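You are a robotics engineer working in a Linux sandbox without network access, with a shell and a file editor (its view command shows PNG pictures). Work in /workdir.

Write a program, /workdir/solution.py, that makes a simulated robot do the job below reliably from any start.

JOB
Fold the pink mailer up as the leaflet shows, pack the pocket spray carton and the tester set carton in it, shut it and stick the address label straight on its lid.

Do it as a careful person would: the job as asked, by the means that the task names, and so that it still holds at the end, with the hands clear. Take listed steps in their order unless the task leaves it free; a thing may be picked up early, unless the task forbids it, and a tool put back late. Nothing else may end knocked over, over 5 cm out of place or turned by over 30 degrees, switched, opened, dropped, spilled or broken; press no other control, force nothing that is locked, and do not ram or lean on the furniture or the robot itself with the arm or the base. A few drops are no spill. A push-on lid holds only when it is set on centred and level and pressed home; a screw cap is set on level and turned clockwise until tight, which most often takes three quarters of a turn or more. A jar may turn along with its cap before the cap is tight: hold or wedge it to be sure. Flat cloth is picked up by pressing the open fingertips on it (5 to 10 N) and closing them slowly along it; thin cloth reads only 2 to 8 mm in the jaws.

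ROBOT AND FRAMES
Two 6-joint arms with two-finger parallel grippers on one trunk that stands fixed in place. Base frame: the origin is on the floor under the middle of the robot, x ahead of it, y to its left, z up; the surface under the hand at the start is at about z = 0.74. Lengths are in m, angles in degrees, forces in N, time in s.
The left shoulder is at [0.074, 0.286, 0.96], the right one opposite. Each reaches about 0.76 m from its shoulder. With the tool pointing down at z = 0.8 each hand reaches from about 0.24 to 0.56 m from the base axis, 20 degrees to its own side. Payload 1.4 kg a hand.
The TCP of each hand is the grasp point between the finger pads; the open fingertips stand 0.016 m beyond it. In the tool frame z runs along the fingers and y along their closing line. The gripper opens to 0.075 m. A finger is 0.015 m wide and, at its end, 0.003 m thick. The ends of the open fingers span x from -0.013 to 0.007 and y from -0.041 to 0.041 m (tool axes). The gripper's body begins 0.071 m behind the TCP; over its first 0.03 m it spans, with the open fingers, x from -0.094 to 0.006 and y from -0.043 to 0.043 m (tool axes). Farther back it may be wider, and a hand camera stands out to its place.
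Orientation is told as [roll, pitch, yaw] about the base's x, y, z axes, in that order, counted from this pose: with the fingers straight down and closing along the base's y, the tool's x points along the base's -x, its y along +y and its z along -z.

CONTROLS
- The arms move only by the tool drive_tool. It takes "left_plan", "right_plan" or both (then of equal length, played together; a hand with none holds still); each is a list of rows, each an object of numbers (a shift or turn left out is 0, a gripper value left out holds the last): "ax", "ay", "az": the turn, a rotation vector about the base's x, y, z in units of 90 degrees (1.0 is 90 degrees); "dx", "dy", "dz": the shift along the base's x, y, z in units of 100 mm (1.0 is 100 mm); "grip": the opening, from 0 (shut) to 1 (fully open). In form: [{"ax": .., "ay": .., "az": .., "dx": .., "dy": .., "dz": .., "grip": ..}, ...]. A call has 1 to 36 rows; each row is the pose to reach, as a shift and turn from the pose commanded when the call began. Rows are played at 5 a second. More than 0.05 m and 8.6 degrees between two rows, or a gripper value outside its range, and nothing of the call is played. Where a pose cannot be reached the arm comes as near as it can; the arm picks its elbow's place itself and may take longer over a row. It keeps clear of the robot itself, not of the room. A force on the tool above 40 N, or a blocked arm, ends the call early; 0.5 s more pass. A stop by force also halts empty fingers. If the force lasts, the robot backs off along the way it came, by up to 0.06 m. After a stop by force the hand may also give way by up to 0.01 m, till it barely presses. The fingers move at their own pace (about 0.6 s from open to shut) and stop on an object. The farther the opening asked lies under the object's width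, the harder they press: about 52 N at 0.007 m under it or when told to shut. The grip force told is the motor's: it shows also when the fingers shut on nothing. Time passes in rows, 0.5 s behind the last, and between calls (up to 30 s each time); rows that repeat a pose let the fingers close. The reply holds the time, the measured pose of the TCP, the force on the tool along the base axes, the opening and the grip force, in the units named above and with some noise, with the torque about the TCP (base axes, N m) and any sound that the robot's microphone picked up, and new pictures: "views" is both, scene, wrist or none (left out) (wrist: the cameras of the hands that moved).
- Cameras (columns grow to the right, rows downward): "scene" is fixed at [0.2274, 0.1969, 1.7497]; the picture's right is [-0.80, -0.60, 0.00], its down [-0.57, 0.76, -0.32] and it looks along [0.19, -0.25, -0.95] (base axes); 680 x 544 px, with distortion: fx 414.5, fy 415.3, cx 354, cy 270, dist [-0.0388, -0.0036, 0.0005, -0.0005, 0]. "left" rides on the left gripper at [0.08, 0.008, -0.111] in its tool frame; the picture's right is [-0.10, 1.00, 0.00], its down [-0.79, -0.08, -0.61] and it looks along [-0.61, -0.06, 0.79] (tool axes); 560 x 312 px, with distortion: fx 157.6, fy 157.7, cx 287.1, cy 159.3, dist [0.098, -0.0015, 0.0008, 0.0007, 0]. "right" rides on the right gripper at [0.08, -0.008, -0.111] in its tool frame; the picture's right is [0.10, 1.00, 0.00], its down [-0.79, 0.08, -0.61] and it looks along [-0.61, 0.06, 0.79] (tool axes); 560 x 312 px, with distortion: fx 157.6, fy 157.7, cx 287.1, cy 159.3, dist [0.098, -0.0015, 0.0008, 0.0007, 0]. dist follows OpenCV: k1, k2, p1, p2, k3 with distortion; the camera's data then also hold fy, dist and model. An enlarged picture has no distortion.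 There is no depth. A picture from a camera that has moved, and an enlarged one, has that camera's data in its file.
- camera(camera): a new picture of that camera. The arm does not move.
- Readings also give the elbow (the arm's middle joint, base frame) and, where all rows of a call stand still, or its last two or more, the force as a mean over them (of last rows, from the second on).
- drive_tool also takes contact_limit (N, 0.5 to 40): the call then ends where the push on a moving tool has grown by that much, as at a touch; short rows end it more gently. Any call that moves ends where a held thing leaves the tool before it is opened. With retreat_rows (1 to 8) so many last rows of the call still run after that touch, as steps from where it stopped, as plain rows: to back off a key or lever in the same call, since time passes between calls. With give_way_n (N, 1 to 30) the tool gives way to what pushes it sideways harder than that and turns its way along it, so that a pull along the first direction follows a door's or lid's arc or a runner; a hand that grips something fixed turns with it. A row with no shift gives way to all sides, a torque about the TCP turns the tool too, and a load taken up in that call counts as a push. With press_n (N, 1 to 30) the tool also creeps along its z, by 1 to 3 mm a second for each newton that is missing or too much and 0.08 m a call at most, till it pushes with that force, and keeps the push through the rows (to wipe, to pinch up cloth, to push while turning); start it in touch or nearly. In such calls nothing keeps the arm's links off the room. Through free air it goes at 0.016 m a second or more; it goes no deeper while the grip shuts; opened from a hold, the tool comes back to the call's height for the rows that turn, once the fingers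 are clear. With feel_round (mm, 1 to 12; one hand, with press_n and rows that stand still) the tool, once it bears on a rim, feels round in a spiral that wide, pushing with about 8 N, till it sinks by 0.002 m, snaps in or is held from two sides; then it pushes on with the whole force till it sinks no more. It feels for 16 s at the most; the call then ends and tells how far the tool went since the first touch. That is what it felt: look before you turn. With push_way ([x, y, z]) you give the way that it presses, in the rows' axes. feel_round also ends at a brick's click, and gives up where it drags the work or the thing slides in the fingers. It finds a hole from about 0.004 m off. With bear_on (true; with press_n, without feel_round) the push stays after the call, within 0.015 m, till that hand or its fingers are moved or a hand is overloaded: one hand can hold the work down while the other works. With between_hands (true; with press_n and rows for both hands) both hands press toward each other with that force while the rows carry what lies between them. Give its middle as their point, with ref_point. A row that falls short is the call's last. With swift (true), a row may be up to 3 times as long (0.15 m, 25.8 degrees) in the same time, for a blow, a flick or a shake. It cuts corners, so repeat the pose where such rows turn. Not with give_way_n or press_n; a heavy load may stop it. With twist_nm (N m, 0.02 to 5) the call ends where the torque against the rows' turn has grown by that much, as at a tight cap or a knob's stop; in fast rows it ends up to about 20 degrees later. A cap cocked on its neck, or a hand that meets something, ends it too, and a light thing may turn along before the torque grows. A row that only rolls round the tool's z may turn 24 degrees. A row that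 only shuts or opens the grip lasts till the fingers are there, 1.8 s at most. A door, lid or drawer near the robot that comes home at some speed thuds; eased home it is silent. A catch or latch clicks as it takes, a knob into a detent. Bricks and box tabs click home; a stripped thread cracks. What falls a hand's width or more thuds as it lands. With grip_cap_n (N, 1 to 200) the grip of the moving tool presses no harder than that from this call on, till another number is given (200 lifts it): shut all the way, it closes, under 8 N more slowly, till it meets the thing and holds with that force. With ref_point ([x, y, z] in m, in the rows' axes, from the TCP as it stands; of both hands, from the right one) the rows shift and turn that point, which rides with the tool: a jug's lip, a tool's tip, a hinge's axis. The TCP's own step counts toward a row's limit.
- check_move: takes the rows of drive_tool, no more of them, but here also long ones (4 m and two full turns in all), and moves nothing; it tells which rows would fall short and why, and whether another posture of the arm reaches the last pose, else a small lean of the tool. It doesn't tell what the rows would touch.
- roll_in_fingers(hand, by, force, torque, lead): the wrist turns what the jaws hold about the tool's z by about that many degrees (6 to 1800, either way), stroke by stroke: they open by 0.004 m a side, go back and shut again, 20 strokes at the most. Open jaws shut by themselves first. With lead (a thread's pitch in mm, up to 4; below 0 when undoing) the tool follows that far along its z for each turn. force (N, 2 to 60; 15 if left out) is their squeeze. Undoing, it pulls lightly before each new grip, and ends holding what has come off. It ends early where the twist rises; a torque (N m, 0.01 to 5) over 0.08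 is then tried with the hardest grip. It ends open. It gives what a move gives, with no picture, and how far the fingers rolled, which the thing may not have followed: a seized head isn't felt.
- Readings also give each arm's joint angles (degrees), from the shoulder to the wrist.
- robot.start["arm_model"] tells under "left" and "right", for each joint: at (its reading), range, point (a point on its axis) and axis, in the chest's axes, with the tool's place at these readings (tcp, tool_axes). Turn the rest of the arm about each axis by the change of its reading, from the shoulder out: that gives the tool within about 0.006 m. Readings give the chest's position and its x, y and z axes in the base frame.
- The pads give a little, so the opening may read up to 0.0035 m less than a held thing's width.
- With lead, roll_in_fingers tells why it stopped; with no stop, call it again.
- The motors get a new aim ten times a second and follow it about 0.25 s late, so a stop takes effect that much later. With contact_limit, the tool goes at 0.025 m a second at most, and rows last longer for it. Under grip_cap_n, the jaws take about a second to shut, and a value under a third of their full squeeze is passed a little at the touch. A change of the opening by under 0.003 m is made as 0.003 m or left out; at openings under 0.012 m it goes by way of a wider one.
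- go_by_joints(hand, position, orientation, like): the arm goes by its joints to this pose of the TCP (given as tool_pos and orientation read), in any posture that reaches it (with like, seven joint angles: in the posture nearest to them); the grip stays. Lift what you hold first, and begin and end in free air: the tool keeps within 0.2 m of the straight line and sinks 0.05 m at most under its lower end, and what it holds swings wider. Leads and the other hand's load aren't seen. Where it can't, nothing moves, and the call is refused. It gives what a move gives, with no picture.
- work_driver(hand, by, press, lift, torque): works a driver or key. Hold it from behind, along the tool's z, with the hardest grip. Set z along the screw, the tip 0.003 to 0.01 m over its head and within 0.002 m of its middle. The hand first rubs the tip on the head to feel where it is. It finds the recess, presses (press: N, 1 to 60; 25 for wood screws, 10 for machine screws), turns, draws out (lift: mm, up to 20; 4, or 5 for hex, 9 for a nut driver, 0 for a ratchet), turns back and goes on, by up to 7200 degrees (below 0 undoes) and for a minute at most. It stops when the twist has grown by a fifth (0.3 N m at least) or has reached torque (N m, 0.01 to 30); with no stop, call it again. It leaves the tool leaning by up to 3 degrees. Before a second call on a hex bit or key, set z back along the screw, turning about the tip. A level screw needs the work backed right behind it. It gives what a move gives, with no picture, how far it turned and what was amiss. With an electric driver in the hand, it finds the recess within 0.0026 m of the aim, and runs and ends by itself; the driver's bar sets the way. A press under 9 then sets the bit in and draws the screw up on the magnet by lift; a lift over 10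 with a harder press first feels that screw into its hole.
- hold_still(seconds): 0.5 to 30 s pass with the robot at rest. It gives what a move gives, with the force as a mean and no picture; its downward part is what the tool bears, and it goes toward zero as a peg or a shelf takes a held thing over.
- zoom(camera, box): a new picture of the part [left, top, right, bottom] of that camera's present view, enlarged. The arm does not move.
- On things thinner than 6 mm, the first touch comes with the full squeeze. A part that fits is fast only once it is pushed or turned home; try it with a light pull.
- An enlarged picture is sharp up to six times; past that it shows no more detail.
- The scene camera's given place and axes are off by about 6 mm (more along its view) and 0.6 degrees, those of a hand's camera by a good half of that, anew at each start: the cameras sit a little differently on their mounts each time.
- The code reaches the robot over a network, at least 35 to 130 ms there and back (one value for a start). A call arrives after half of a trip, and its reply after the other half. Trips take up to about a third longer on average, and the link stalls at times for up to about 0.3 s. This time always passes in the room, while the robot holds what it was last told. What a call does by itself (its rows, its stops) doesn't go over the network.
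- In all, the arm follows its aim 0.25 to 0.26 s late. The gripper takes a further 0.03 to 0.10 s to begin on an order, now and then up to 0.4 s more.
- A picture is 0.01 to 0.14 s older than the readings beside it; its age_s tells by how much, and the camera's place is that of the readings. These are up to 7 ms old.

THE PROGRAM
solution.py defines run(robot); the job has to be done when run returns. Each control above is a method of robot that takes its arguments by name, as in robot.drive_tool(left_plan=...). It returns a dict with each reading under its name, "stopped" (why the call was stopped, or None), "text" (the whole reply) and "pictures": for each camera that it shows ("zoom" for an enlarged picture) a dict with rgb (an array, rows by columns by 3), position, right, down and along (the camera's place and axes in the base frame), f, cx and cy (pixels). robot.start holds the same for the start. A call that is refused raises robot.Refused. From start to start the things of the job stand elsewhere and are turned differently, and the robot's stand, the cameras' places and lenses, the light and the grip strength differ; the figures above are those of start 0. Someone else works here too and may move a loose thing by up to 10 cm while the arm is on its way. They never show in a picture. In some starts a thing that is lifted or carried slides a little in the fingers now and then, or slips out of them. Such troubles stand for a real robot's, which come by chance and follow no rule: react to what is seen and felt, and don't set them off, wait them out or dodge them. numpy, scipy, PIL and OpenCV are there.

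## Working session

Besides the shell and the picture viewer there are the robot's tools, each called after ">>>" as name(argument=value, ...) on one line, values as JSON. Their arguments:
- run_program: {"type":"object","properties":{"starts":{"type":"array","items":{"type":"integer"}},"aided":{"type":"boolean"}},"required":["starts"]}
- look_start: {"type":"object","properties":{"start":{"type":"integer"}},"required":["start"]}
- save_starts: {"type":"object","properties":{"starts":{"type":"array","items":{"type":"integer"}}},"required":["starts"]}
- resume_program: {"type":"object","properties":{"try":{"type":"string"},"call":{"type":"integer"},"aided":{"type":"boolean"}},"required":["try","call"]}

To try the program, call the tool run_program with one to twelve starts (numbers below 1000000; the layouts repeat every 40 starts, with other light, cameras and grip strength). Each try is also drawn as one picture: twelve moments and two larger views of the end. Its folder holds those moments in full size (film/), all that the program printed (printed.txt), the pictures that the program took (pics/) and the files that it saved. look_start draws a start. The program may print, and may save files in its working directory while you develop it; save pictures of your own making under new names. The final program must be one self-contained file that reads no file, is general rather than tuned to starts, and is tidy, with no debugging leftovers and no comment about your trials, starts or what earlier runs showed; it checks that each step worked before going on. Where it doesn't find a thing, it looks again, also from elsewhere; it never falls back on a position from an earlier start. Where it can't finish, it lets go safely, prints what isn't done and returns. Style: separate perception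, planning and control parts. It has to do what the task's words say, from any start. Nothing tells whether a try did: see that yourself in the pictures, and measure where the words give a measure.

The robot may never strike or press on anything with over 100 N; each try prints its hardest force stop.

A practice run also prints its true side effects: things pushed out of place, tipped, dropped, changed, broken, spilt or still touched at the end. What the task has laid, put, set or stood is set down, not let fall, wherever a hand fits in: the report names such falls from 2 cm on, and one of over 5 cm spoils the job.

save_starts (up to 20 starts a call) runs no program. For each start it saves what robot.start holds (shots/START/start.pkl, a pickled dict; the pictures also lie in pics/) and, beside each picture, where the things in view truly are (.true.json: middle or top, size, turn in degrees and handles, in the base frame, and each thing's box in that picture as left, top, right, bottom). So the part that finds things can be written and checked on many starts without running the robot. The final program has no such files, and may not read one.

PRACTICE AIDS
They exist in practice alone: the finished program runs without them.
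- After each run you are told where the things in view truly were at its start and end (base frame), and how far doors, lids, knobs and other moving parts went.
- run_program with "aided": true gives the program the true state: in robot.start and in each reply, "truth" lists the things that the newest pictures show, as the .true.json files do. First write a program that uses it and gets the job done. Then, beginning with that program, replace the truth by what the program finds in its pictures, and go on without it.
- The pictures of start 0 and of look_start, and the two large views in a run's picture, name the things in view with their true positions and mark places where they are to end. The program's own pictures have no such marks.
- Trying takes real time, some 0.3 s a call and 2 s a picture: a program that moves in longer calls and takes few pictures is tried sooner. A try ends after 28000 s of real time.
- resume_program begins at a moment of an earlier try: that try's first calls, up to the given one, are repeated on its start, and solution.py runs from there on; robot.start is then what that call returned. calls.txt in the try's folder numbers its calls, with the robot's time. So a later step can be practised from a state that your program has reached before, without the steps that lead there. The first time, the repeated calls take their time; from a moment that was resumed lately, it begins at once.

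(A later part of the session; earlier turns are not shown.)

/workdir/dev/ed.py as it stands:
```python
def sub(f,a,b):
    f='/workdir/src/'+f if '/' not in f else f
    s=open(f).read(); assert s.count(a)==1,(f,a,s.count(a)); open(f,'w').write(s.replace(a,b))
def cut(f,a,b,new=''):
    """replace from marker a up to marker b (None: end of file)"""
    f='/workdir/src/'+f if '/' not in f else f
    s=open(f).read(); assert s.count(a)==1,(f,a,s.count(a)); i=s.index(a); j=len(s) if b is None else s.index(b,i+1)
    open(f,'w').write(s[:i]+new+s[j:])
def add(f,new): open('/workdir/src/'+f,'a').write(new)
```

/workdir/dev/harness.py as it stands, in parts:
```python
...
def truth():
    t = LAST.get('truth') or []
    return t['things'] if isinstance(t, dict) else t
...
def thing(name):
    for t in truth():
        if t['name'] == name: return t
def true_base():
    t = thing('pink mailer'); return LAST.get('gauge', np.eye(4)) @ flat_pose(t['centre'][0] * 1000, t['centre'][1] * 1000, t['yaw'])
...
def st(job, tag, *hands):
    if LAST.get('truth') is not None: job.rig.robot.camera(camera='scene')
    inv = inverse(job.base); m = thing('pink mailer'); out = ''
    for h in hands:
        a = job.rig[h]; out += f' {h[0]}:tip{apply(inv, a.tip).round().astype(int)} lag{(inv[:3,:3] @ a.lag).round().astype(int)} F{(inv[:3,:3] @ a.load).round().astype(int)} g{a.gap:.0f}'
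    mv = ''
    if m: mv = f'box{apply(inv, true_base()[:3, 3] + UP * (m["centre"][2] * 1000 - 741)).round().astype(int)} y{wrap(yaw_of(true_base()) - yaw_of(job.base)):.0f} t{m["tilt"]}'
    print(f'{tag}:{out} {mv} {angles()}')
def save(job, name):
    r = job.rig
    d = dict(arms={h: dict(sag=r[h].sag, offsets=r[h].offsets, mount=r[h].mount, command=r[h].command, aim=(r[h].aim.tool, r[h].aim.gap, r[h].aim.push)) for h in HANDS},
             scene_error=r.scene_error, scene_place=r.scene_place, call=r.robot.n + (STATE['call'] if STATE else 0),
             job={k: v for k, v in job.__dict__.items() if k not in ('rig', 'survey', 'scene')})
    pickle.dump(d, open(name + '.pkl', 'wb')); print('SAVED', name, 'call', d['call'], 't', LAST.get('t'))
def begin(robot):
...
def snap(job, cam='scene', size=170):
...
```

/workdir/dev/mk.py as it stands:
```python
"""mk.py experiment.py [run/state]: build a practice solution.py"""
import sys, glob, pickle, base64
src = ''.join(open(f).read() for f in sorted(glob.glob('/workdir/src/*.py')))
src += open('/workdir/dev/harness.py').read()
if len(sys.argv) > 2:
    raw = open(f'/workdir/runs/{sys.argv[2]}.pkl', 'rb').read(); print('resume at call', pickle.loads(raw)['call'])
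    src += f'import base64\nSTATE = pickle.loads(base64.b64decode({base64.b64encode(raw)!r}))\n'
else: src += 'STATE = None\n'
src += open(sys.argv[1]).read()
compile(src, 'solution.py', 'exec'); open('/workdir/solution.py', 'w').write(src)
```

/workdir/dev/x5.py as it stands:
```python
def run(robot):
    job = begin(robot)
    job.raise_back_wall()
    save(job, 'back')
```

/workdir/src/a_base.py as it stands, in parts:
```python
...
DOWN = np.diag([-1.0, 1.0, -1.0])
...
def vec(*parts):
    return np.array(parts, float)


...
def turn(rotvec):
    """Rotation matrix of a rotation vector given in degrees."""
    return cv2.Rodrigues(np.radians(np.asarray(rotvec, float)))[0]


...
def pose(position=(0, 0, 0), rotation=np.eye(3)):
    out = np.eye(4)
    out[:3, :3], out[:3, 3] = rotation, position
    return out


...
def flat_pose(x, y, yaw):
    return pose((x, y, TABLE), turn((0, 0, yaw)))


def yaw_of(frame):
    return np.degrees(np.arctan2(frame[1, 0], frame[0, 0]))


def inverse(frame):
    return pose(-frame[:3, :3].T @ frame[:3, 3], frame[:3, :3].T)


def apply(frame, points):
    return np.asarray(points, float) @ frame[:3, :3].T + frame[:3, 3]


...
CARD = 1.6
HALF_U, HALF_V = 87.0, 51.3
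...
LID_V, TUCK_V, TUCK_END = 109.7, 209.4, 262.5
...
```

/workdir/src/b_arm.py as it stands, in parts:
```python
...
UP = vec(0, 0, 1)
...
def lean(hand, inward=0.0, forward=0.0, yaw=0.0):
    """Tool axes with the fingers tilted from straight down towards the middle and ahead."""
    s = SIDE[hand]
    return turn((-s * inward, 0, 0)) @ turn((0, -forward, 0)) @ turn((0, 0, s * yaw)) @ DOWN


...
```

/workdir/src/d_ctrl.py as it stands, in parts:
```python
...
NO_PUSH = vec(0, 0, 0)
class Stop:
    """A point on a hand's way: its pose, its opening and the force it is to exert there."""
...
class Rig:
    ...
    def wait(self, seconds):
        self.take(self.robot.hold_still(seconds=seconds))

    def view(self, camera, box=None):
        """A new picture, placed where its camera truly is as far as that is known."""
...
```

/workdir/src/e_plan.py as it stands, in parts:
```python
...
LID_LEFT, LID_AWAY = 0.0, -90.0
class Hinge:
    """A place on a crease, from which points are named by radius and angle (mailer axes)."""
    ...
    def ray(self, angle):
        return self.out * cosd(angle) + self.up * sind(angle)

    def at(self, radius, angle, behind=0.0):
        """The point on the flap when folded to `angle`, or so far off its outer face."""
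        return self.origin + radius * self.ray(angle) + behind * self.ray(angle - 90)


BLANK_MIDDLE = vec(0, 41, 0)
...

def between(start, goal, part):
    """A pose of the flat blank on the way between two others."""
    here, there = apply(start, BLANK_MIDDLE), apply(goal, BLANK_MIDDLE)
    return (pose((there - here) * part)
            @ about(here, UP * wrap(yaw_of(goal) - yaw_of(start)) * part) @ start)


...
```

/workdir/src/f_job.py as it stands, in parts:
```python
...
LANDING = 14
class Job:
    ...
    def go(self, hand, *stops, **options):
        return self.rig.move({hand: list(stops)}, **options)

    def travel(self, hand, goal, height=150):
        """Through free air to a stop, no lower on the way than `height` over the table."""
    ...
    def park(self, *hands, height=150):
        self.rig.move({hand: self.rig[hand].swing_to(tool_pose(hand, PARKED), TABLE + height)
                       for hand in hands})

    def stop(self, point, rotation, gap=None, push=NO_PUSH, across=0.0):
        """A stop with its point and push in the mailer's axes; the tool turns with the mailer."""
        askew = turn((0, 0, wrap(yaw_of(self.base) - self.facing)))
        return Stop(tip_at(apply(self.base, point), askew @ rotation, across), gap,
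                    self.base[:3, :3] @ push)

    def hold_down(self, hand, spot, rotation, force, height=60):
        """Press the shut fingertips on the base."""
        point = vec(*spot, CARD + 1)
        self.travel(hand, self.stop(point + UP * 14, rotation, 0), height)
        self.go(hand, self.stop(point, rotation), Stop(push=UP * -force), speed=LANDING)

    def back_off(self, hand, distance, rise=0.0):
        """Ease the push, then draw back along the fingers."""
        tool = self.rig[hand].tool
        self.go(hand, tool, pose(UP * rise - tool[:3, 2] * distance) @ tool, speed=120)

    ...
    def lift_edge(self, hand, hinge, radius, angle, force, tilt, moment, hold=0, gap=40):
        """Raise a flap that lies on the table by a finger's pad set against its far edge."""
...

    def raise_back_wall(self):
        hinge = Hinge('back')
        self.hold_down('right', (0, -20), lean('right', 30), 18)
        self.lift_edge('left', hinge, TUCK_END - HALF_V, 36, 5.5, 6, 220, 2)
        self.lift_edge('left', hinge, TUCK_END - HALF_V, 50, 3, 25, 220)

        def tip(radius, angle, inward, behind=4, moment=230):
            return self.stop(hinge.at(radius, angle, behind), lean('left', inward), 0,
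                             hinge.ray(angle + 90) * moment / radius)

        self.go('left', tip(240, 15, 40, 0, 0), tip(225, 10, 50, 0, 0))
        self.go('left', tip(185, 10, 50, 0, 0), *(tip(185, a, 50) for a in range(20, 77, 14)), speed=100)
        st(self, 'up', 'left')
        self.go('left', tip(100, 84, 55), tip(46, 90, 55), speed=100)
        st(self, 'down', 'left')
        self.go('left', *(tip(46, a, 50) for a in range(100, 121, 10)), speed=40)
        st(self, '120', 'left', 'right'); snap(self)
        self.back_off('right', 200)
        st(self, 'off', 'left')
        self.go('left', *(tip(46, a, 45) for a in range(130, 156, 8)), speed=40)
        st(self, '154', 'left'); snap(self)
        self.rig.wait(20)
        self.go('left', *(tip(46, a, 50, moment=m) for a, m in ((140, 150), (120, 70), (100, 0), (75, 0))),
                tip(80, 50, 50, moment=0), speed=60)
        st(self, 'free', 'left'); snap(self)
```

>>> resume_program(try="034_start11", call=49, aided=true)

```text
start 11: the program ran to its end; ended at 187 s after 35 calls; force stops 0; side effects: none; picture: runs/035_start11/film.png
truly, at the start (base frame, m): pink mailer middle [0.407, -0.054, 0.741], turned 8.0 degrees; pocket spray carton middle [0.256, 0.326, 0.749], turned 38.0 degrees; pink mailer inside top [0.406, -0.05, 0.742], turned 8.0 degrees; tester set carton middle [0.409, 0.368, 0.748], turned -105.0 degrees; address label middle [0.333, -0.275, 0.815], turned -90.0 degrees; pink mailer left front ear middle [0.313, -0.148, 0.741], turned to -0.0 degrees (shut 90.0, open 0.0); pink mailer left outer wall middle [0.292, -0.071, 0.741], turned to -0.0 degrees (shut 90.0, open 0.0); pink mailer left wall top middle [0.26, -0.076, 0.741], turned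 to -0.0 degrees (shut 90.0, open 0.0); label feeder middle [0.376, -0.275, 0.777], turned -90.0 degrees; pink mailer left inner wall middle [0.229, -0.08, 0.741], turned to -0.0 degrees (shut 90.0, open 0.0); pink mailer front wall middle [0.419, -0.133, 0.741], turned to -0.0 degrees (shut 90.0, open 0.0); pink mailer left back ear middle [0.29, 0.009, 0.741], turned to 0.0 degrees (shut 90.0, open 0.0); pink mailer left lid wing middle [0.286, 0.09, 0.741], turned to 0.0 degrees (shut 90.0, open 0.0); pink mailer tuck flap middle [0.373, 0.179, 0.741], turned to -0.0 degrees (shut 90.0, open 0.0); pink mailer lid middle [0.384, 0.104, 0.741], turned to -0.0 degrees (shut 90.0, open 0.0); pink mailer back wall middle [0.395, 0.026, 0.741], turned to -0.0 degrees (shut 90.0, open 0.0)
truly, at the end (base frame, m): pink mailer middle [0.401, -0.05, 0.741], turned 2.0 degrees; pocket spray carton middle [0.256, 0.326, 0.749], turned 38.0 degrees; pink mailer inside top [0.401, -0.046, 0.742], turned 2.0 degrees; tester set carton middle [0.409, 0.368, 0.748], turned -105.0 degrees; address label middle [0.333, -0.275, 0.815], turned -90.0 degrees; pink mailer lid middle [0.399, 0.037, 0.843], turned to 15.0 degrees (shut 90.0, open 0.0); pink mailer back wall middle [0.399, 0.014, 0.768], turned to 63.5 degrees (shut 90.0, open 0.0); pink mailer tuck flap middle [0.398, 0.053, 0.917], turned to -1.0 degrees (shut 90.0, open 0.0); pink mailer right lid wing middle [0.497, 0.04, 0.843], turned to 0.9 degrees (shut 90.0, open 0.0); pink mailer left lid wing middle [0.3, 0.034, 0.843], turned to 0.9 degrees (shut 90.0, open 0.0); pink mailer right back ear middle [0.506, 0.016, 0.766], turned to 0.4 degrees (shut 90.0, open 0.0); pink mailer left back ear middle [0.293,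 0.01, 0.766], turned to 0.3 degrees (shut 90.0, open 0.0); pink mailer front wall middle [0.404, -0.13, 0.741], turned to 0.2 degrees (shut 90.0, open 0.0); pink mailer right outer wall middle [0.518, -0.047, 0.741], turned to 0.0 degrees (shut 90.0, open 0.0); pink mailer right front ear middle [0.51, -0.126, 0.741], turned to 0.2 degrees (shut 90.0, open 0.0); label feeder middle [0.376, -0.275, 0.777], turned -90.0 degrees
truly, parts that move: pink mailer left front ear turns from 90 (shut) to 0 (open) degrees: -0 at the start, -0 to 0.1 on the way, 0.1 at the end; pink mailer left outer wall turns from 90 (shut) to 0 (open) degrees: -0 at the start, -0 to 0.2 on the way, 0 at the end; pink mailer left wall top turns from 90 (shut) to 0 (open) degrees: -0 at the start, -0 to -0 on the way, -0 at the end; pink mailer left inner wall turns from 90 (shut) to 0 (open) degrees: -0 at the start, -0 to -0 on the way, -0 at the end; pink mailer front wall turns from 90 (shut) to 0 (open) degrees: -0 at the start, -0 to 0.2 on the way, 0.2 at the end; pink mailer left back ear turns from 90 (shut) to 0 (open) degrees: 0 at the start, 0 to 0.3 on the way, 0.3 at the end; pink mailer left lid wing turns from 90 (shut) to 0 (open) degrees: 0 at the start, 0 to 1 on the way, 0.9 at the end; pink mailer tuck flap turns from 90 (shut) to 0 (open) degrees: -0 at the start, -1 to 6.4 on the way, -1 at the end
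lifted: l:tip[  2 193 122] lag[-2  9  5] F[ 0 -3  0] g40 box[0 0 0] y0 t0 B=11 L=34 T=6 llw=1 rlw=1
let go: l:tip[  3 242  75] lag[-3  2 -3] F[-1  1 -2] g40 box[0 0 0] y0 t0 L=11 rlw=1
lifted: l:tip[ -2 159 167] lag[ 2 10  4] F[0 0 1] g40 box[0 0 0] y0 t0 B=1
let go: l:tip[  3 233 105] lag[-3  2 -1] F[-1  1  0] g40 box[0 0 0] y0 t0 B=1 L=11
up: l:tip[  0  99 177] lag[0 1 2] F[-1  0  1] g0 box[ 0 -1  0] y0 t0 B=50 L=36 T=3 rlw=1
down: l:tip[ 2 45 59] lag[ -2  10 -13] F[ 0 -2 -1] g0 box[ 0 -1  0] y0 t0 B=95 L=18 T=1 rlw=1
120: l:tip[ 2 21 53] lag[ -2  11 -10] F[-1 -1 -3] g0 r:tip[  1 -18   4] lag[-1 -2 -1] F[  1   0 -18] g0 box[ 0 -1  0] y0 t0 B=120 L=12 rlw=1
off: l:tip[ 1 21 53] lag[ -1  11 -10] F[-1 -1 -3] g0 box[ 0 -3  0] y0 t0 B=118 L=14 T=-1
154: l:tip[-5 14 12] lag[ 5 -2 13] F[ 0  0 -1] g0 box[ -3 -44   0] y0 t0 B=64 L=15 T=-1
free: l:tip[  0 106  56] lag[0 0 3] F[-1  1  1] g0 box[ -3 -46   0] y0 t0 B=64 L=15 T=-1
SAVED back call 84 t 186.5
```

```bash
cd /workdir && cat > /tmp/e.py <<'E'
exec(open('/workdir/dev/ed.py').read())
cut('f_job.py','    def raise_back_wall',None,'''    def raise_back_wall(self):
        hinge = Hinge('back')
        self.hold_down('right', (0, -30), lean('right', 40), 18)
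        self.lift_edge('left', hinge, TUCK_END - HALF_V, 34, 5, 6, 180, 1)

        def tip(radius, angle, inward, behind=4, moment=140):
            return self.stop(hinge.at(radius, angle, behind), lean('left', inward), 0,
                             hinge.ray(angle + 90) * moment / radius)

        self.go('left', tip(240, 10, 40, 0, 0), tip(222, 1.5, 40, 0, 0))
        self.go('left', tip(200, 2, 40, 0, 0), tip(192, 12, 45), *(tip(185, a, 50) for a in range(20, 77, 14)), speed=100)
        st(self, 'up', 'left')
        self.go('left', tip(100, 84, 55), tip(46, 90, 55), speed=100)
        st(self, 'down', 'left')
        self.go('left', *(tip(46, a, 50) for a in range(100, 121, 10)), speed=40)
        st(self, '120', 'left', 'right')
        for a in (135, 150, 160):
            self.go('left', tip(46, a - 7, 45), tip(46, a, 45, moment=180), speed=40)
            st(self, a, 'left', 'right')
        snap(self)
        self.rig.wait(20)
        st(self, 'waited', 'left')
        self.go('left', *(tip(46, a, 50, moment=m) for a, m in ((140, 100), (120, 50), (100, 0), (75, 0))),
                tip(80, 50, 50, moment=0), speed=60)
        st(self, 'free', 'left'); snap(self)
        self.rig.wait(20)
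        st(self, 'later')
''')
E
python3 /tmp/e.py; python3 dev/mk.py dev/x5.py 034_start11/placed
```

```text
resume at call 49
```

>>> resume_program(try="034_start11", call=49, aided=true)

```text
start 11: the program ran to its end; ended at 193 s after 32 calls; force stops 0; side effects: order box is still touched; picture: runs/036_start11/film.png
truly, at the start (base frame, m): pink mailer middle [0.407, -0.054, 0.741], turned 8.0 degrees; pocket spray carton middle [0.256, 0.326, 0.749], turned 38.0 degrees; pink mailer inside top [0.406, -0.05, 0.742], turned 8.0 degrees; tester set carton middle [0.409, 0.368, 0.748], turned -105.0 degrees; address label middle [0.333, -0.275, 0.815], turned -90.0 degrees; pink mailer left front ear middle [0.313, -0.148, 0.741], turned to -0.0 degrees (shut 90.0, open 0.0); pink mailer left outer wall middle [0.292, -0.071, 0.741], turned to -0.0 degrees (shut 90.0, open 0.0); pink mailer left wall top middle [0.26, -0.076, 0.741], turned to -0.0 degrees (shut 90.0, open 0.0); label feeder middle [0.376, -0.275, 0.777], turned -90.0 degrees; pink mailer left inner wall middle [0.229, -0.08, 0.741], turned to -0.0 degrees (shut 90.0, open 0.0); pink mailer front wall middle [0.419, -0.133, 0.741], turned to -0.0 degrees (shut 90.0, open 0.0); pink mailer left back ear middle [0.29, 0.009, 0.741], turned to 0.0 degrees (shut 90.0, open 0.0); pink mailer left lid wing middle [0.286, 0.09, 0.741], turned to 0.0 degrees (shut 90.0, open 0.0); pink mailer tuck flap middle [0.373, 0.179, 0.741], turned to -0.0 degrees (shut 90.0, open 0.0); pink mailer lid middle [0.384, 0.104, 0.741], turned to -0.0 degrees (shut 90.0, open 0.0); pink mailer back wall middle [0.395, 0.026, 0.741], turned to -0.0 degrees (shut 90.0, open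 0.0)
truly, at the end (base frame, m): pink mailer middle [0.402, -0.005, 0.741], turned 2.0 degrees; pocket spray carton middle [0.256, 0.326, 0.749], turned 38.0 degrees; pink mailer inside top [0.402, -0.001, 0.742], turned 2.0 degrees; tester set carton middle [0.409, 0.368, 0.748], turned -105.0 degrees; address label middle [0.333, -0.275, 0.815], turned -90.0 degrees; pink mailer front wall middle [0.405, -0.085, 0.741], turned to 0.1 degrees (shut 90.0, open 0.0); pink mailer lid middle [0.4, 0.058, 0.849], turned to -0.3 degrees (shut 90.0, open 0.0); pink mailer back wall middle [0.4, 0.049, 0.77], turned to 83.9 degrees (shut 90.0, open 0.0); pink mailer right front ear middle [0.512, -0.08, 0.741], turned to 0.2 degrees (shut 90.0, open 0.0); pink mailer left front ear middle [0.299, -0.088, 0.741], turned to 0.1 degrees (shut 90.0, open 0.0); pink mailer right lid wing middle [0.499, 0.062, 0.85], turned to 0.3 degrees (shut 90.0, open 0.0); pink mailer right outer wall middle [0.519, -0.001, 0.741], turned to 0.0 degrees (shut 90.0, open 0.0); pink mailer left lid wing middle [0.301, 0.054, 0.85], turned to 0.9 degrees (shut 90.0, open 0.0); pink mailer tuck flap middle [0.4, 0.066, 0.924], turned to 1.3 degrees (shut 90.0, open 0.0); pink mailer left outer wall middle [0.286, -0.009, 0.741], turned to 0.0 degrees (shut 90.0, open 0.0); pink mailer right back ear middle [0.507, 0.054, 0.769], turned to -1.1 degrees (shut 90.0, open 0.0)
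truly, parts that move: pink mailer left front ear turns from 90 (shut) to 0 (open) degrees: -0 at the start, -0 to 0.1 on the way, 0.1 at the end; pink mailer left outer wall turns from 90 (shut) to 0 (open) degrees: -0 at the start, -0 to 0.2 on the way, 0 at the end; pink mailer left wall top turns from 90 (shut) to 0 (open) degrees: -0 at the start, -0 to -0 on the way, -0 at the end; pink mailer left inner wall turns from 90 (shut) to 0 (open) degrees: -0 at the start, -0 to -0 on the way, -0 at the end; pink mailer front wall turns from 90 (shut) to 0 (open) degrees: -0 at the start, -0 to 0.1 on the way, 0.1 at the end; pink mailer left back ear turns from 90 (shut) to 0 (open) degrees: 0 at the start, -14.1 to 0.3 on the way, -14.1 at the end; pink mailer left lid wing turns from 90 (shut) to 0 (open) degrees: 0 at the start, 0 to 1 on the way, 0.9 at the end; pink mailer tuck flap turns from 90 (shut) to 0 (open) degrees: -0 at the start, -0 to 6.1 on the way, 1.3 at the end
lifted: l:tip[  3 201 116] lag[-3  6  5] F[ 0 -3  1] g40 box[0 0 0] y0 t0 B=12 L=28 T=6 llw=1 rlw=1
let go: l:tip[  2 243  71] lag[-2  2 -3] F[-1  1 -2] g40 box[0 0 0] y0 t0 L=7 llw=1 rlw=1
up: l:tip[  0 100 177] lag[0 0 2] F[ 0 -1  0] g0 box[0 0 0] y0 t0 B=54 L=29 T=4 rlw=1
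down: l:tip[ 1 48 59] lag[ -1   8 -12] F[-1  0 -1] g0 box[0 0 0] y0 t0 B=93 L=14 T=1 rlw=1
120: l:tip[ 1 26 49] lag[-1  6 -6] F[ 0 -1 -2] g0 r:tip[  1 -29   4] lag[-1 -1 -1] F[  0   0 -18] g0 box[0 0 0] y0 t0 B=118 L=14 rlw=1
135: l:tip[ 1 17 41] lag[-1  5 -5] F[-1 -1 -3] g0 r:tip[  1 -29   4] lag[-1 -1 -1] F[  0   0 -18] g0 box[0 0 0] y0 t0 B=132 L=7 T=1 rlw=1
150: l:tip[ 1 13 37] lag[ -1   1 -10] F[ 0 -3 -6] g0 r:tip[  1 -29   4] lag[-1 -1 -1] F[  0   0 -18] g0 box[0 0 0] y0 t0 B=138 L=-2 T=1 lbe=-3 rbe=-3
160: l:tip[ 2 10 35] lag[ -2  -1 -15] F[ 1 -5 -9] g0 r:tip[  1 -29   4] lag[-1 -1 -1] F[  0   0 -18] g0 box[0 0 0] y0 t0 B=142 L=-10 T=1 lbe=-12 rbe=-12
waited: l:tip[ 2  9 35] lag[ -2   0 -14] F[ 0 -4 -8] g0 box[ 0 -1  0] y0 t0 B=143 L=-11 T=1 lbe=-14 rbe=-14
free: l:tip[  1 105  56] lag[-1  1  3] F[-1  2  1] g0 box[ 0 -1  0] y0 t0 B=84 T=1 rbe=-1
later: box[ 0 -1  0] y0 t0 B=84 T=1 rbe=-1
SAVED back call 81 t 193.1
```

```bash
cd /workdir && cat > /tmp/e.py <<'E'
exec(open('/workdir/dev/ed.py').read())
sub('f_job.py','''        self.rig.wait(20)
        st(self, 'later')
''','''        self.back_off('right', 100, 20)

    def raise_front_wall(self):
        hinge = Hinge('front', 30)
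        radius = LID_V - HALF_V
        self.park('right')
        self.go('left', self.stop(vec(-20, 130, 240), lean('left', 20, 10)))
        self.hold_down('left', (-20, 15), lean('left', 0, 15), 22, 240)
        self.go('left', self.stop(vec(-20, 15, CARD + 1), lean('left', 0, 15), push=vec(0, -4, -22)))
        self.lift_edge('right', hinge, radius, 24, 13, 5, 200, 2)
        gap = 24

        def pad(point, inward, push=NO_PUSH):
            return self.stop(point, lean('right', inward), gap, push, -gap / 2)

        def bent(radius, angle, inward, moment=150):
            return pad(hinge.at(radius, angle, 1), inward, hinge.ray(angle + 90) * moment / radius)

        outside = hinge.at(radius + 8, 0) + UP
        self.go('right', pad(outside + UP * 12, 20))
        self.go('right', pad(outside, 20), pad(outside, 20, UP * -2), speed=LANDING)
        self.go('right', pad(hinge.at(radius - 2, 0), 20, UP * -2 - hinge.out * 7), speed=20)
        st(self, 'under', 'right')
        self.go('right', *(pad(hinge.at(radius - 3, a), 20, hinge.ray(a + 90) * 2.5 - hinge.out * 4) for a in (8, 20, 32, 45)), speed=40)
        st(self, '45', 'right', 'left')
        self.go('right', bent(50, 60, 25), bent(46, 75, 30), bent(46, 90, 35), speed=40)
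        st(self, '90', 'right')
        self.go('right', bent(46, 105, 35), bent(46, 120, 35), speed=40)
        st(self, '120', 'right')
        self.go('right', bent(46, 135, 35), bent(46, 150, 35, 300), speed=40)
        st(self, '150', 'right', 'left'); snap(self)
        self.rig.wait(30)
        self.rig.wait(30)
        st(self, 'waited', 'right')
        self.go('right', *(bent(46, a, 35, m) for a, m in ((135, 100), (120, 50), (100, 0), (70, 0))), speed=60)
        st(self, 'free', 'right'); snap(self)
''')
E
python3 /tmp/e.py; cat > dev/x5.py <<'E'
def run(robot):
    job = begin(robot)
    job.back_off('right', 100, 20)
    job.raise_front_wall()
    save(job, 'front')
E
python3 dev/mk.py dev/x5.py 036_start11/back
```

```text
resume at call 81
```

>>> resume_program(try="036_start11", call=81, aided=true)

```text
start 11: the program ran to its end; ended at 301 s after 34 calls; force stops 0; side effects: order box is still touched; picture: runs/037_start11/film.png
truly, at the start (base frame, m): pink mailer middle [0.407, -0.054, 0.741], turned 8.0 degrees; pocket spray carton middle [0.256, 0.326, 0.749], turned 38.0 degrees; pink mailer inside top [0.406, -0.05, 0.742], turned 8.0 degrees; tester set carton middle [0.409, 0.368, 0.748], turned -105.0 degrees; address label middle [0.333, -0.275, 0.815], turned -90.0 degrees; pink mailer left front ear middle [0.313, -0.148, 0.741], turned to -0.0 degrees (shut 90.0, open 0.0); pink mailer left outer wall middle [0.292, -0.071, 0.741], turned to -0.0 degrees (shut 90.0, open 0.0); pink mailer left wall top middle [0.26, -0.076, 0.741], turned to -0.0 degrees (shut 90.0, open 0.0); label feeder middle [0.376, -0.275, 0.777], turned -90.0 degrees; pink mailer left inner wall middle [0.229, -0.08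, 0.741], turned to -0.0 degrees (shut 90.0, open 0.0); pink mailer front wall middle [0.419, -0.133, 0.741], turned to -0.0 degrees (shut 90.0, open 0.0); pink mailer left back ear middle [0.29, 0.009, 0.741], turned to 0.0 degrees (shut 90.0, open 0.0); pink mailer left lid wing middle [0.286, 0.09, 0.741], turned to 0.0 degrees (shut 90.0, open 0.0); pink mailer tuck flap middle [0.373, 0.179, 0.741], turned to -0.0 degrees (shut 90.0, open 0.0); pink mailer lid middle [0.384, 0.104, 0.741], turned to -0.0 degrees (shut 90.0, open 0.0); pink mailer back wall middle [0.395, 0.026, 0.741], turned to -0.0 degrees (shut 90.0, open 0.0)
truly, at the end (base frame, m): pink mailer middle [0.4, 0.027, 0.741], turned 7.0 degrees; pocket spray carton middle [0.256, 0.326, 0.749], turned 38.0 degrees; pink mailer inside top [0.4, 0.031, 0.742], turned 7.0 degrees; tester set carton middle [0.409, 0.368, 0.748], turned -105.0 degrees; address label middle [0.333, -0.275, 0.815], turned -90.0 degrees; pink mailer front wall middle [0.41, -0.053, 0.741], turned to 0.0 degrees (shut 90.0, open 0.0); pink mailer back wall middle [0.393, 0.082, 0.77], turned to 81.0 degrees (shut 90.0, open 0.0); pink mailer right front ear middle [0.516, -0.038, 0.741], turned to 0.2 degrees (shut 90.0, open 0.0); pink mailer left outer wall middle [0.285, 0.013, 0.741], turned to 0.0 degrees (shut 90.0, open 0.0); pink mailer left back ear middle [0.288, 0.069, 0.769], turned to -1.0 degrees (shut 90.0, open 0.0); pink mailer left front ear middle [0.304, -0.064, 0.741], turned to 0.1 degrees (shut 90.0, open 0.0); pink mailer right outer wall middle [0.516, 0.041, 0.741], turned to 0.0 degrees (shut 90.0, open 0.0); pink mailer lid middle [0.392, 0.095, 0.848], turned to -0.3 degrees (shut 90.0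, open 0.0); pink mailer left wall top middle [0.253, 0.009, 0.741], turned to -0.0 degrees (shut 90.0, open 0.0); pink mailer right back ear middle [0.499, 0.096, 0.769], turned to -1.0 degrees (shut 90.0, open 0.0); pink mailer right wall top middle [0.548, 0.045, 0.741], turned to -0.0 degrees (shut 90.0, open 0.0)
truly, parts that move: pink mailer left front ear turns from 90 (shut) to 0 (open) degrees: -0 at the start, -0 to 0.1 on the way, 0.1 at the end; pink mailer left outer wall turns from 90 (shut) to 0 (open) degrees: -0 at the start, -0 to 0.2 on the way, 0 at the end; pink mailer left wall top turns from 90 (shut) to 0 (open) degrees: -0 at the start, -0 to -0 on the way, -0 at the end; pink mailer left inner wall turns from 90 (shut) to 0 (open) degrees: -0 at the start, -0 to -0 on the way, -0 at the end; pink mailer front wall turns from 90 (shut) to 0 (open) degrees: -0 at the start, -0 to 0.1 on the way, 0 at the end; pink mailer left back ear turns from 90 (shut) to 0 (open) degrees: 0 at the start, -14.1 to 0.3 on the way, -1 at the end; pink mailer left lid wing turns from 90 (shut) to 0 (open) degrees: 0 at the start, 0 to 1 on the way, 0.9 at the end; pink mailer tuck flap turns from 90 (shut) to 0 (open) degrees: -0 at the start, -0 to 6.1 on the way, 1.3 at the end
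!!STOP stopped in row 17 (left hand): the arm was blocked (hand on something outside); the commanded pose is now the measured one
!!TEXT ['right hand out of reach, approached as far as the arm can: row 2 (row 2: the arm would meet the other arm; short by 0.02 m and 4.0 degrees)']
!!TEXT ['right hand out of reach, approached as far as the arm can: row 1 (row 1: the arm would meet the other arm; short by 0.015 m and 3.0 degrees)']
lifted: r:tip[ 30 -91   2] lag[0 0 0] F[0 0 0] g40 box[ 0 -1  0] y0 t0 B=84 lbe=-1 rbe=-1
let go: r:tip[ 29 -88   8] lag[  1 -12  10] F[-1 -3  4] g40 box[0 4 0] y1 t0 B=83 lbe=-1 rbe=-1
under: r:tip[ 29 -51   8] lag[  1 -45  -3] F[ 1 -3  3] g24 box[-1 28  0] y5 t0 B=81 lbe=-1 rbe=-1
45: r:tip[ 33 -35  50] lag[ -3 -44  -6] F[ 0 -3  4] g24 l:tip[-21  13   5] lag[0 1 1] F[-1  1  1] g0 box[-1 28  0] y5 t0 B=81 lbe=-1 rbe=-1
90: r:tip[ 31 -21  57] lag[ -1 -21  -3] F[ 0 -2  2] g24 box[-1 28  0] y5 t0 B=81 lbe=-1 rbe=-1
120: r:tip[ 32 -12  43] lag[-2 -7  5] F[0 2 0] g24 box[-1 29  0] y5 t0 B=81 lbe=-1 rbe=-1
!!TEXT ['right hand out of reach, approached as far as the arm can: row 2 (row 2: the arm would meet the other arm; short by 0.007 m and 1.0 degrees)']
150: r:tip[ 31 -10  37] lag[0 0 0] F[0 0 0] g24 l:tip[-22  18   5] lag[ 1 -4  2] F[-1  1  2] g0 box[-1 30  0] y5 t0 B=81 lbe=-1 rbe=-1
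waited: r:tip[32 -9 37] lag[ 0 -2  1] F[0 0 1] g24 box[-1 31  0] y5 t0 B=81 lbe=-1 rbe=-1
!!TEXT ['right hand out of reach, approached as far as the arm can: row 1 (row 1: the arm would meet the other arm; short by 0.005 m and 1.0 degrees)']
free: r:tip[32 -9 37] lag[0 0 0] F[0 0 0] g24 box[-1 31  0] y5 t0 B=81 lbe=-1 rbe=-1
SAVED front call 115 t 300.2
```

```bash
cd /workdir && cat > /tmp/e.py <<'E'
exec(open('/workdir/dev/ed.py').read())
cut('f_job.py','    def raise_front_wall','        gap = 24','''    def prise_front_wall(self):
        rotation = lean('left', 35, 5)
        self.hold_down('left', (25, 30), rotation, 18)
        self.go('left', self.stop(vec(25, 30, CARD + 1), rotation, push=vec(0, -5, -18)))
        self.lift_edge('right', Hinge('front', 30), LID_V - HALF_V, 26, 12, 5, 220, 2)
        self.back_off('left', 40)

    def raise_front_wall(self):
        hinge = Hinge('front', 35)
        radius = LID_V - HALF_V
        self.park('right')
        self.go('left', self.stop(vec(-20, 130, 240), lean('left', 20, 10)))
        self.hold_down('left', (-50, 18), lean('left', 0, 32), 15, 240)
''')
sub('f_job.py',"bent(50, 60, 25), bent(46, 75, 30), bent(46, 90, 35)","bent(50, 60, 28), bent(46, 75, 35), bent(46, 90, 42)")
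sub('f_job.py',"bent(46, 105, 35), bent(46, 120, 35)","bent(46, 105, 45), bent(46, 120, 45)")
sub('f_job.py',"bent(46, 135, 35), bent(46, 150, 35, 300)","bent(46, 135, 45), bent(46, 150, 45, 300)")
sub('f_job.py',"bent(46, a, 35, m)","bent(46, a, 45, m)")
sub('f_job.py','''        self.rig.wait(20)
        st(self, 'waited', 'left')''','''        self.rig.wait(30)
        self.rig.wait(30)
        st(self, 'waited', 'left')''')
E
python3 /tmp/e.py; cat > dev/x5.py <<'E'
def run(robot):
    job = begin(robot)
    job.prise_front_wall(); save(job, 'prised')
    job.raise_back_wall(); save(job, 'back')
    job.raise_front_wall()
    save(job, 'front')
E
python3 dev/mk.py dev/x5.py 034_start11/placed
```

```text
resume at call 49
```

>>> resume_program(try="034_start11", call=49, aided=true)

```text
start 11: the program ran to its end; ended at 330 s after 67 calls; force stops 0; side effects: order box is still touched; picture: runs/038_start11/film.png
truly, at the start (base frame, m): pink mailer middle [0.407, -0.054, 0.741], turned 8.0 degrees; pocket spray carton middle [0.256, 0.326, 0.749], turned 38.0 degrees; pink mailer inside top [0.406, -0.05, 0.742], turned 8.0 degrees; tester set carton middle [0.409, 0.368, 0.748], turned -105.0 degrees; address label middle [0.333, -0.275, 0.815], turned -90.0 degrees; pink mailer left front ear middle [0.313, -0.148, 0.741], turned to -0.0 degrees (shut 90.0, open 0.0); pink mailer left outer wall middle [0.292, -0.071, 0.741], turned to -0.0 degrees (shut 90.0, open 0.0); pink mailer left wall top middle [0.26, -0.076, 0.741], turned to -0.0 degrees (shut 90.0, open 0.0); label feeder middle [0.376, -0.275, 0.777], turned -90.0 degrees; pink mailer left inner wall middle [0.229, -0.08, 0.741], turned to -0.0 degrees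 (shut 90.0, open 0.0); pink mailer front wall middle [0.419, -0.133, 0.741], turned to -0.0 degrees (shut 90.0, open 0.0); pink mailer left back ear middle [0.29, 0.009, 0.741], turned to 0.0 degrees (shut 90.0, open 0.0); pink mailer left lid wing middle [0.286, 0.09, 0.741], turned to 0.0 degrees (shut 90.0, open 0.0); pink mailer tuck flap middle [0.373, 0.179, 0.741], turned to -0.0 degrees (shut 90.0, open 0.0); pink mailer lid middle [0.384, 0.104, 0.741], turned to -0.0 degrees (shut 90.0, open 0.0); pink mailer back wall middle [0.395, 0.026, 0.741], turned to -0.0 degrees (shut 90.0, open 0.0)
truly, at the end (base frame, m): pink mailer middle [0.405, 0.0, 0.741], turned 6.0 degrees; pocket spray carton middle [0.256, 0.326, 0.749], turned 38.0 degrees; pink mailer inside top [0.404, 0.004, 0.742], turned 6.0 degrees; tester set carton middle [0.409, 0.368, 0.748], turned -105.0 degrees; address label middle [0.333, -0.275, 0.815], turned -90.0 degrees; pink mailer front wall middle [0.41, -0.054, 0.77], turned to 84.3 degrees (shut 90.0, open 0.0); pink mailer left back ear middle [0.293, 0.045, 0.768], turned to -1.0 degrees (shut 90.0, open 0.0); pink mailer left outer wall middle [0.289, -0.012, 0.741], turned to 0.0 degrees (shut 90.0, open 0.0); pink mailer back wall middle [0.399, 0.056, 0.77], turned to 79.9 degrees (shut 90.0, open 0.0); pink mailer right front ear middle [0.516, -0.043, 0.769], turned to -1.0 degrees (shut 90.0, open 0.0); pink mailer left front ear middle [0.304, -0.065, 0.769], turned to -1.0 degrees (shut 90.0, open 0.0); pink mailer left wall top middle [0.257, -0.015, 0.741], turned to -0.0 degrees (shut 90.0, open 0.0); pink mailer left lid wing middle [0.299, 0.06, 0.849], turned to 0.5 degrees (shut 90.0, open 0.0); pink mailer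 lid middle [0.397, 0.07, 0.848], turned to -0.2 degrees (shut 90.0, open 0.0); pink mailer left inner wall middle [0.226, -0.018, 0.741], turned to -0.0 degrees (shut 90.0, open 0.0); pink mailer right outer wall middle [0.521, 0.012, 0.741], turned to 0.0 degrees (shut 90.0, open 0.0)
truly, parts that move: pink mailer left front ear turns from 90 (shut) to 0 (open) degrees: -0 at the start, -10.9 to 0.1 on the way, -1 at the end; pink mailer left outer wall turns from 90 (shut) to 0 (open) degrees: -0 at the start, -0 to 0.2 on the way, 0 at the end; pink mailer left wall top turns from 90 (shut) to 0 (open) degrees: -0 at the start, -0 to -0 on the way, -0 at the end; pink mailer left inner wall turns from 90 (shut) to 0 (open) degrees: -0 at the start, -0 to -0 on the way, -0 at the end; pink mailer front wall turns from 90 (shut) to 0 (open) degrees: -0 at the start, -0 to 141.4 on the way, 84.3 at the end; pink mailer left back ear turns from 90 (shut) to 0 (open) degrees: 0 at the start, -13.2 to 0.3 on the way, -1 at the end; pink mailer left lid wing turns from 90 (shut) to 0 (open) degrees: 0 at the start, 0 to 1 on the way, 0.5 at the end; pink mailer tuck flap turns from 90 (shut) to 0 (open) degrees: -0 at the start, -0 to 6.1 on the way, 1.1 at the end
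lifted: r:tip[ 31 -87  18] lag[-1  3 10] F[-1 12  1] g41 box[0 1 0] y0 t0 F=17 rlw=1
let go: r:tip[ 27 -98  14] lag[ 3 -2  5] F[-1 -1  2] g40 box[0 1 0] y0 t0 F=3 rlw=1
SAVED prised call 62 t 137.4
lifted: l:tip[  1 205 113] lag[-1  1  8] F[ 0 -4  2] g40 box[0 0 0] y0 t0 B=13 F=3 L=26 T=6 llw=1 rlw=1
let go: l:tip[ -1 246  67] lag[ 1 -1  2] F[1 0 1] g40 box[0 0 0] y0 t0 F=3 L=6 rlw=1
up: l:tip[ -1 102 173] lag[ 1 -2  6] F[ 1 -2  1] g0 box[0 0 0] y0 t0 B=55 F=3 L=27 T=4 rlw=1
down: l:tip[ 0 55 59] lag[  0   1 -12] F[ 1 -5 -3] g0 box[0 0 0] y0 t0 B=87 F=3 L=12 T=1 rlw=1
120: l:tip[-1 31 45] lag[ 1  0 -2] F[ 1 -4 -2] g0 r:tip[  1 -28   4] lag[-1 -2 -2] F[  1   0 -18] g0 box[0 0 0] y0 t0 B=115 F=3 L=12 rlw=1
135: l:tip[-1 20 37] lag[ 1  1 -1] F[ 1 -3 -3] g0 r:tip[  1 -28   4] lag[-1 -2 -2] F[  1   0 -18] g0 box[0 0 0] y0 t0 B=132 F=3 L=8 T=1 rlw=1
150: l:tip[-1 17 34] lag[ 1 -3 -7] F[ 1 -6 -7] g0 r:tip[  1 -28   4] lag[-1 -2 -2] F[  0   0 -18] g0 box[0 0 0] y0 t0 B=138 F=3 L=-2 T=1 lbe=-3 rbe=-3
160: l:tip[ 0 15 32] lag[  0  -5 -11] F[ 1 -7 -9] g0 r:tip[  1 -28   4] lag[-1 -2 -1] F[  1   0 -18] g0 box[0 0 0] y0 t0 B=142 F=3 L=-9 T=1 lbe=-11 rbe=-11
waited: l:tip[ 0 13 31] lag[  0  -3 -11] F[ 1 -5 -8] g0 box[ 0 -2  0] y0 t0 B=143 F=3 L=-10 T=1 lbe=-13 rbe=-13
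free: l:tip[ -1 106  53] lag[ 1 -1  6] F[0 0 1] g0 box[ 0 -2  0] y0 t0 B=84 F=3 T=1 rbe=-1
SAVED back call 93 t 239.2
under: r:tip[ 42 -90   4] lag[-7 -7  1] F[-2  5 -1] g24 box[2 3 0] y3 t0 B=80 F=8 lbe=-1
45: r:tip[ 41 -63  47] lag[ -6 -16  -3] F[-1  3  3] g24 l:tip[-47  19   9] lag[-3 -1 -7] F[  0   0 -18] g0 box[2 3 0] y3 t0 B=80 F=59 lbe=-1
90: r:tip[ 40 -44  56] lag[-5  0 -1] F[0 3 0] g24 box[2 3 0] y3 t0 B=80 F=83 lbe=-1
120: r:tip[ 36 -22  47] lag[-1  1  3] F[ 0  3 -1] g24 box[2 3 0] y3 t0 B=80 F=112 lbe=-1
150: r:tip[35 -5 37] lag[ 0  2 -4] F[ 1  5 -7] g24 l:tip[-47  19   9] lag[-3 -1 -7] F[  0   0 -18] g0 box[2 3 0] y4 t0 B=80 F=139 lbe=-1 lfe=-5 rbe=-1 rfe=-5
waited: r:tip[35 -3 36] lag[ 0  0 -3] F[ 0  4 -6] g24 box[3 4 0] y4 t0 B=80 F=141 lbe=-1 lfe=-11 rbe=-1 rfe=-11
free: r:tip[ 35 -59  50] lag[ 0 -1  2] F[-1 -1  1] g24 box[3 4 0] y4 t0 B=80 F=84 lbe=-1 lfe=-1 rfe=-1
SAVED front call 116 t 329.4
```

```bash
cd /workdir && cat > /tmp/e.py <<'E'
exec(open('/workdir/dev/ed.py').read())
add('f_job.py','''        self.back_off('right', 60, 30)
        self.go('left', self.rig['left'].tool, pose(UP * 200) @ self.rig['left'].tool)

    def carry_by_front_wall(self, goal):
        """Pinch the standing front wall with the left hand and slide the mailer to a pose."""
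        hand, arm = 'left', self.rig['left']
        point = Hinge('front', -35).at(34, self.folds['front'])
        rotation = turn((0, 0, self.facing)) @ DOWN
        grip = self.stop(point, rotation, 34)
        self.travel(hand, Stop(pose(UP * 45) @ grip.tool, 34), 150)
        self.go(hand, grip, speed=80)
        self.go(hand, Stop(gap=0), Stop(gap=0), Stop(gap=0))
        held = inverse(self.base) @ grip.tool
        st(self, 'pinched', hand)
        self.go(hand, *(between(self.base, goal, part, vec(0, 0, 0)) @ held for part in np.linspace(0.1, 1, 10)), speed=80, turn_speed=30)
        self.base = goal
        st(self, 'carried', hand)
        self.go(hand, Stop(gap=30), Stop(gap=30), Stop(gap=30), pose(UP * 50) @ arm.aim.tool, speed=100)

    def fold_ear(self, hand, wall):
        mark = '-' if hand == 'left' else '+'
        back = wall == 'back'
        hinge = Hinge(f'{wall} ear{mark}', (HALF_V + 22) * (1 if back else -1), self.folds)

        def tip(angle, radius=40, behind=5, moment=45):
            part = np.clip(angle / 140, 0, 1)
            forward = 35 * part if back else 30 - 15 * part
            return self.stop(hinge.at(radius, angle, behind), lean(hand, 55, forward), 0,
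                             hinge.ray(angle + 90) * moment / radius)

        self.travel(hand, tip(0, 75, 14, 0), 100)
        self.go(hand, tip(0, 38, 14, 0), tip(0, 38, 5, 0), *(tip(a) for a in range(15, 91, 15)), speed=70)
        st(self, 'ear 90', hand)
        self.go(hand, *(tip(a) for a in range(105, 151, 15)), speed=60)
        st(self, 'ear 150', hand); snap(self)
        self.rig.wait(8)
        self.go(hand, *(tip(a, moment=0) for a in (130, 110, 90, 70)), tip(45, 60, moment=0), speed=90)
        st(self, 'ear free', hand)
''')
sub('e_plan.py','''def between(start, goal, part):
    """A pose of the flat blank on the way between two others."""
    here, there = apply(start, BLANK_MIDDLE), apply(goal, BLANK_MIDDLE)''','''def between(start, goal, part, middle=BLANK_MIDDLE):
    """A pose of the mailer on the way between two others."""
    here, there = apply(start, middle), apply(goal, middle)''')
E
python3 /tmp/e.py; cat >> dev/harness.py <<'E'
NAMES = {'pink mailer ' + k: v for k, v in {'front wall': 'front', 'back wall': 'back', 'lid': 'lid', 'tuck flap': 'tuck', **{f'{s} {a}': b + m for s, m in (('left', '-'), ('right', '+')) for a, b in (('front ear', 'front ear'), ('back ear', 'back ear'), ('outer wall', 'outer'), ('wall top', 'top'), ('inner wall', 'inner'), ('lid wing', 'wing'))}}.items()}
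def cheat(job):
    job.rig.view('scene')
    if thing('pink mailer'): job.base = true_base()
    for t in truth():
        if t['name'] in NAMES: job.folds[NAMES[t['name']]] = t['now']
E
cat > dev/x5.py <<'E'
def run(robot):
    job = begin(robot); rig = job.rig
    job.back_off('right', 60, 30)
    job.go('left', rig['left'].tool, pose(UP * 200) @ rig['left'].tool)
    job.park('right'); cheat(job)
    job.carry_by_front_wall(flat_pose(420, 15, -90)); job.facing = LID_AWAY
    job.park('left'); cheat(job); print(job.base[:3, 3], yaw_of(job.base)); save(job, 'turned')
    job.hold_down('right', (40, -12), lean('right', 25, 25), 15, 130)
    st(job, 'hold', 'right')
    job.fold_ear('left', 'back'); job.fold_ear('left', 'front'); snap(job)
    save(job, 'ears')
E
python3 dev/mk.py dev/x5.py 038_start11/front
```

```text
resume at call 116
```

>>> resume_program(try="038_start11", call=116, aided=true)

```text
start 11: the program ran to its end; ended at 404 s after 36 calls; force stops 0; side effects: order box is still touched; picture: runs/039_start11/film.png
truly, at the start (base frame, m): pink mailer middle [0.407, -0.054, 0.741], turned 8.0 degrees; pocket spray carton middle [0.256, 0.326, 0.749], turned 38.0 degrees; pink mailer inside top [0.406, -0.05, 0.742], turned 8.0 degrees; tester set carton middle [0.409, 0.368, 0.748], turned -105.0 degrees; address label middle [0.333, -0.275, 0.815], turned -90.0 degrees; pink mailer left front ear middle [0.313, -0.148, 0.741], turned to -0.0 degrees (shut 90.0, open 0.0); pink mailer left outer wall middle [0.292, -0.071, 0.741], turned to -0.0 degrees (shut 90.0, open 0.0); pink mailer left wall top middle [0.26, -0.076, 0.741], turned to -0.0 degrees (shut 90.0, open 0.0); label feeder middle [0.376,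 -0.275, 0.777], turned -90.0 degrees; pink mailer left inner wall middle [0.229, -0.08, 0.741], turned to -0.0 degrees (shut 90.0, open 0.0); pink mailer front wall middle [0.419, -0.133, 0.741], turned to -0.0 degrees (shut 90.0, open 0.0); pink mailer left back ear middle [0.29, 0.009, 0.741], turned to 0.0 degrees (shut 90.0, open 0.0); pink mailer left lid wing middle [0.286, 0.09, 0.741], turned to 0.0 degrees (shut 90.0, open 0.0); pink mailer tuck flap middle [0.373, 0.179, 0.741], turned to -0.0 degrees (shut 90.0, open 0.0); pink mailer lid middle [0.384, 0.104, 0.741], turned to -0.0 degrees (shut 90.0, open 0.0); pink mailer back wall middle [0.395, 0.026, 0.741], turned to -0.0 degrees (shut 90.0, open 0.0)
truly, at the end (base frame, m): pink mailer middle [0.422, 0.023, 0.741], turned -88.0 degrees; pocket spray carton middle [0.256, 0.326, 0.749], turned 38.0 degrees; pink mailer inside top [0.426, 0.023, 0.742], turned -88.0 degrees; tester set carton middle [0.409, 0.368, 0.748], turned -105.0 degrees; address label middle [0.333, -0.275, 0.815], turned -90.0 degrees; pink mailer left wall top middle [0.416, 0.172, 0.741], turned to -0.0 degrees (shut 90.0, open 0.0); pink mailer left outer wall middle [0.418, 0.14, 0.741], turned to 0.1 degrees (shut 90.0, open 0.0); pink mailer left inner wall middle [0.415, 0.203, 0.741], turned to -0.0 degrees (shut 90.0, open 0.0); pink mailer left front ear middle [0.382, 0.106, 0.774], turned to 91.0 degrees (shut 90.0, open 0.0); pink mailer front wall middle [0.363, 0.021, 0.769], turned to 75.8 degrees (shut 90.0, open 0.0); pink mailer right front ear middle [0.367, -0.085, 0.768], turned to -0.9 degrees (shut 90.0, open 0.0); pink mailer right outer wall middle [0.426, -0.093, 0.741], turned to 0.1 degrees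 (shut 90.0, open 0.0); pink mailer left back ear middle [0.46, 0.11, 0.775], turned to 85.9 degrees (shut 90.0, open 0.0); pink mailer back wall middle [0.484, 0.025, 0.768], turned to 67.8 degrees (shut 90.0, open 0.0); pink mailer right back ear middle [0.487, -0.081, 0.767], turned to -1.0 degrees (shut 90.0, open 0.0); pink mailer right wall top middle [0.427, -0.125, 0.741], turned to -0.0 degrees (shut 90.0, open 0.0)
truly, parts that move: pink mailer left front ear turns from 90 (shut) to 0 (open) degrees: -0 at the start, -10.9 to 153.1 on the way, 91 at the end; pink mailer left outer wall turns from 90 (shut) to 0 (open) degrees: -0 at the start, -0 to 0.2 on the way, 0.1 at the end; pink mailer left wall top turns from 90 (shut) to 0 (open) degrees: -0 at the start, -0 to -0 on the way, -0 at the end; pink mailer left inner wall turns from 90 (shut) to 0 (open) degrees: -0 at the start, -0 to -0 on the way, -0 at the end; pink mailer front wall turns from 90 (shut) to 0 (open) degrees: -0 at the start, -0 to 141.4 on the way, 75.8 at the end; pink mailer left back ear turns from 90 (shut) to 0 (open) degrees: 0 at the start, -13.2 to 144.8 on the way, 85.9 at the end; pink mailer left lid wing turns from 90 (shut) to 0 (open) degrees: 0 at the start, 0 to 1 on the way, 0.5 at the end; pink mailer tuck flap turns from 90 (shut) to 0 (open) degrees: -0 at the start, -0 to 6.1 on the way, 1 at the end
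pinched: l:tip[-35 -54  38] lag[ 0 -1 -4] F[ 1 -1  0] g2 box[ 0 -3  0] y0 t0 B=78 F=90 lbe=-1 lfe=-1 rfe=-1
carried: l:tip[-33 -54  37] lag[-2  0 -2] F[ 0  1 -1] g2 box[ 4 -2  0] y1 t0 B=78 F=89 lbe=-1 lfe=-1 rfe=-1
[417.7  11.4 740. ] -89.28760626320876
SAVED turned call 130 t 357.1
hold: r:tip[ 34 -12   7] lag[ 6  0 -5] F[  0   1 -16] g0 box[0 1 0] y0 t0 B=78 F=84 lfe=-1 rbe=-1 rfe=-1
ear 90: l:tip[-88  13  27] lag[-1  3  3] F[1 0 1] g0 box[0 1 0] y0 t0 B=78 F=84 lbe=88 lfe=-1 rbe=-1 rfe=-1
ear 150: l:tip[-53  33  29] lag[ 1 -2 -2] F[ 1  1 -1] g0 box[0 1 0] y0 t0 B=68 F=84 lbe=145 lfe=-1 rbe=-1 rfe=-1
ear free: l:tip[-130   15   29] lag[0 2 0] F[0 1 0] g0 box[0 1 0] y0 t0 B=68 F=84 lbe=86 lfe=-1 rbe=-1 rfe=-1
ear 90: l:tip[-88 -17  26] lag[-1  3  1] F[1 1 0] g0 box[0 1 0] y0 t0 B=68 F=84 lbe=86 lfe=87 rbe=-1 rfe=-1
ear 150: l:tip[-53 -34  24] lag[1 4 1] F[ 2  1 -1] g0 box[0 1 0] y0 t0 B=68 F=76 lbe=86 lfe=151 rbe=-1 rfe=-1
ear free: l:tip[-132  -17   23] lag[2 2 4] F[1 0 0] g0 box[0 1 0] y0 t0 B=68 F=76 lbe=86 lfe=91 rbe=-1
SAVED ears call 152 t 403.2
```

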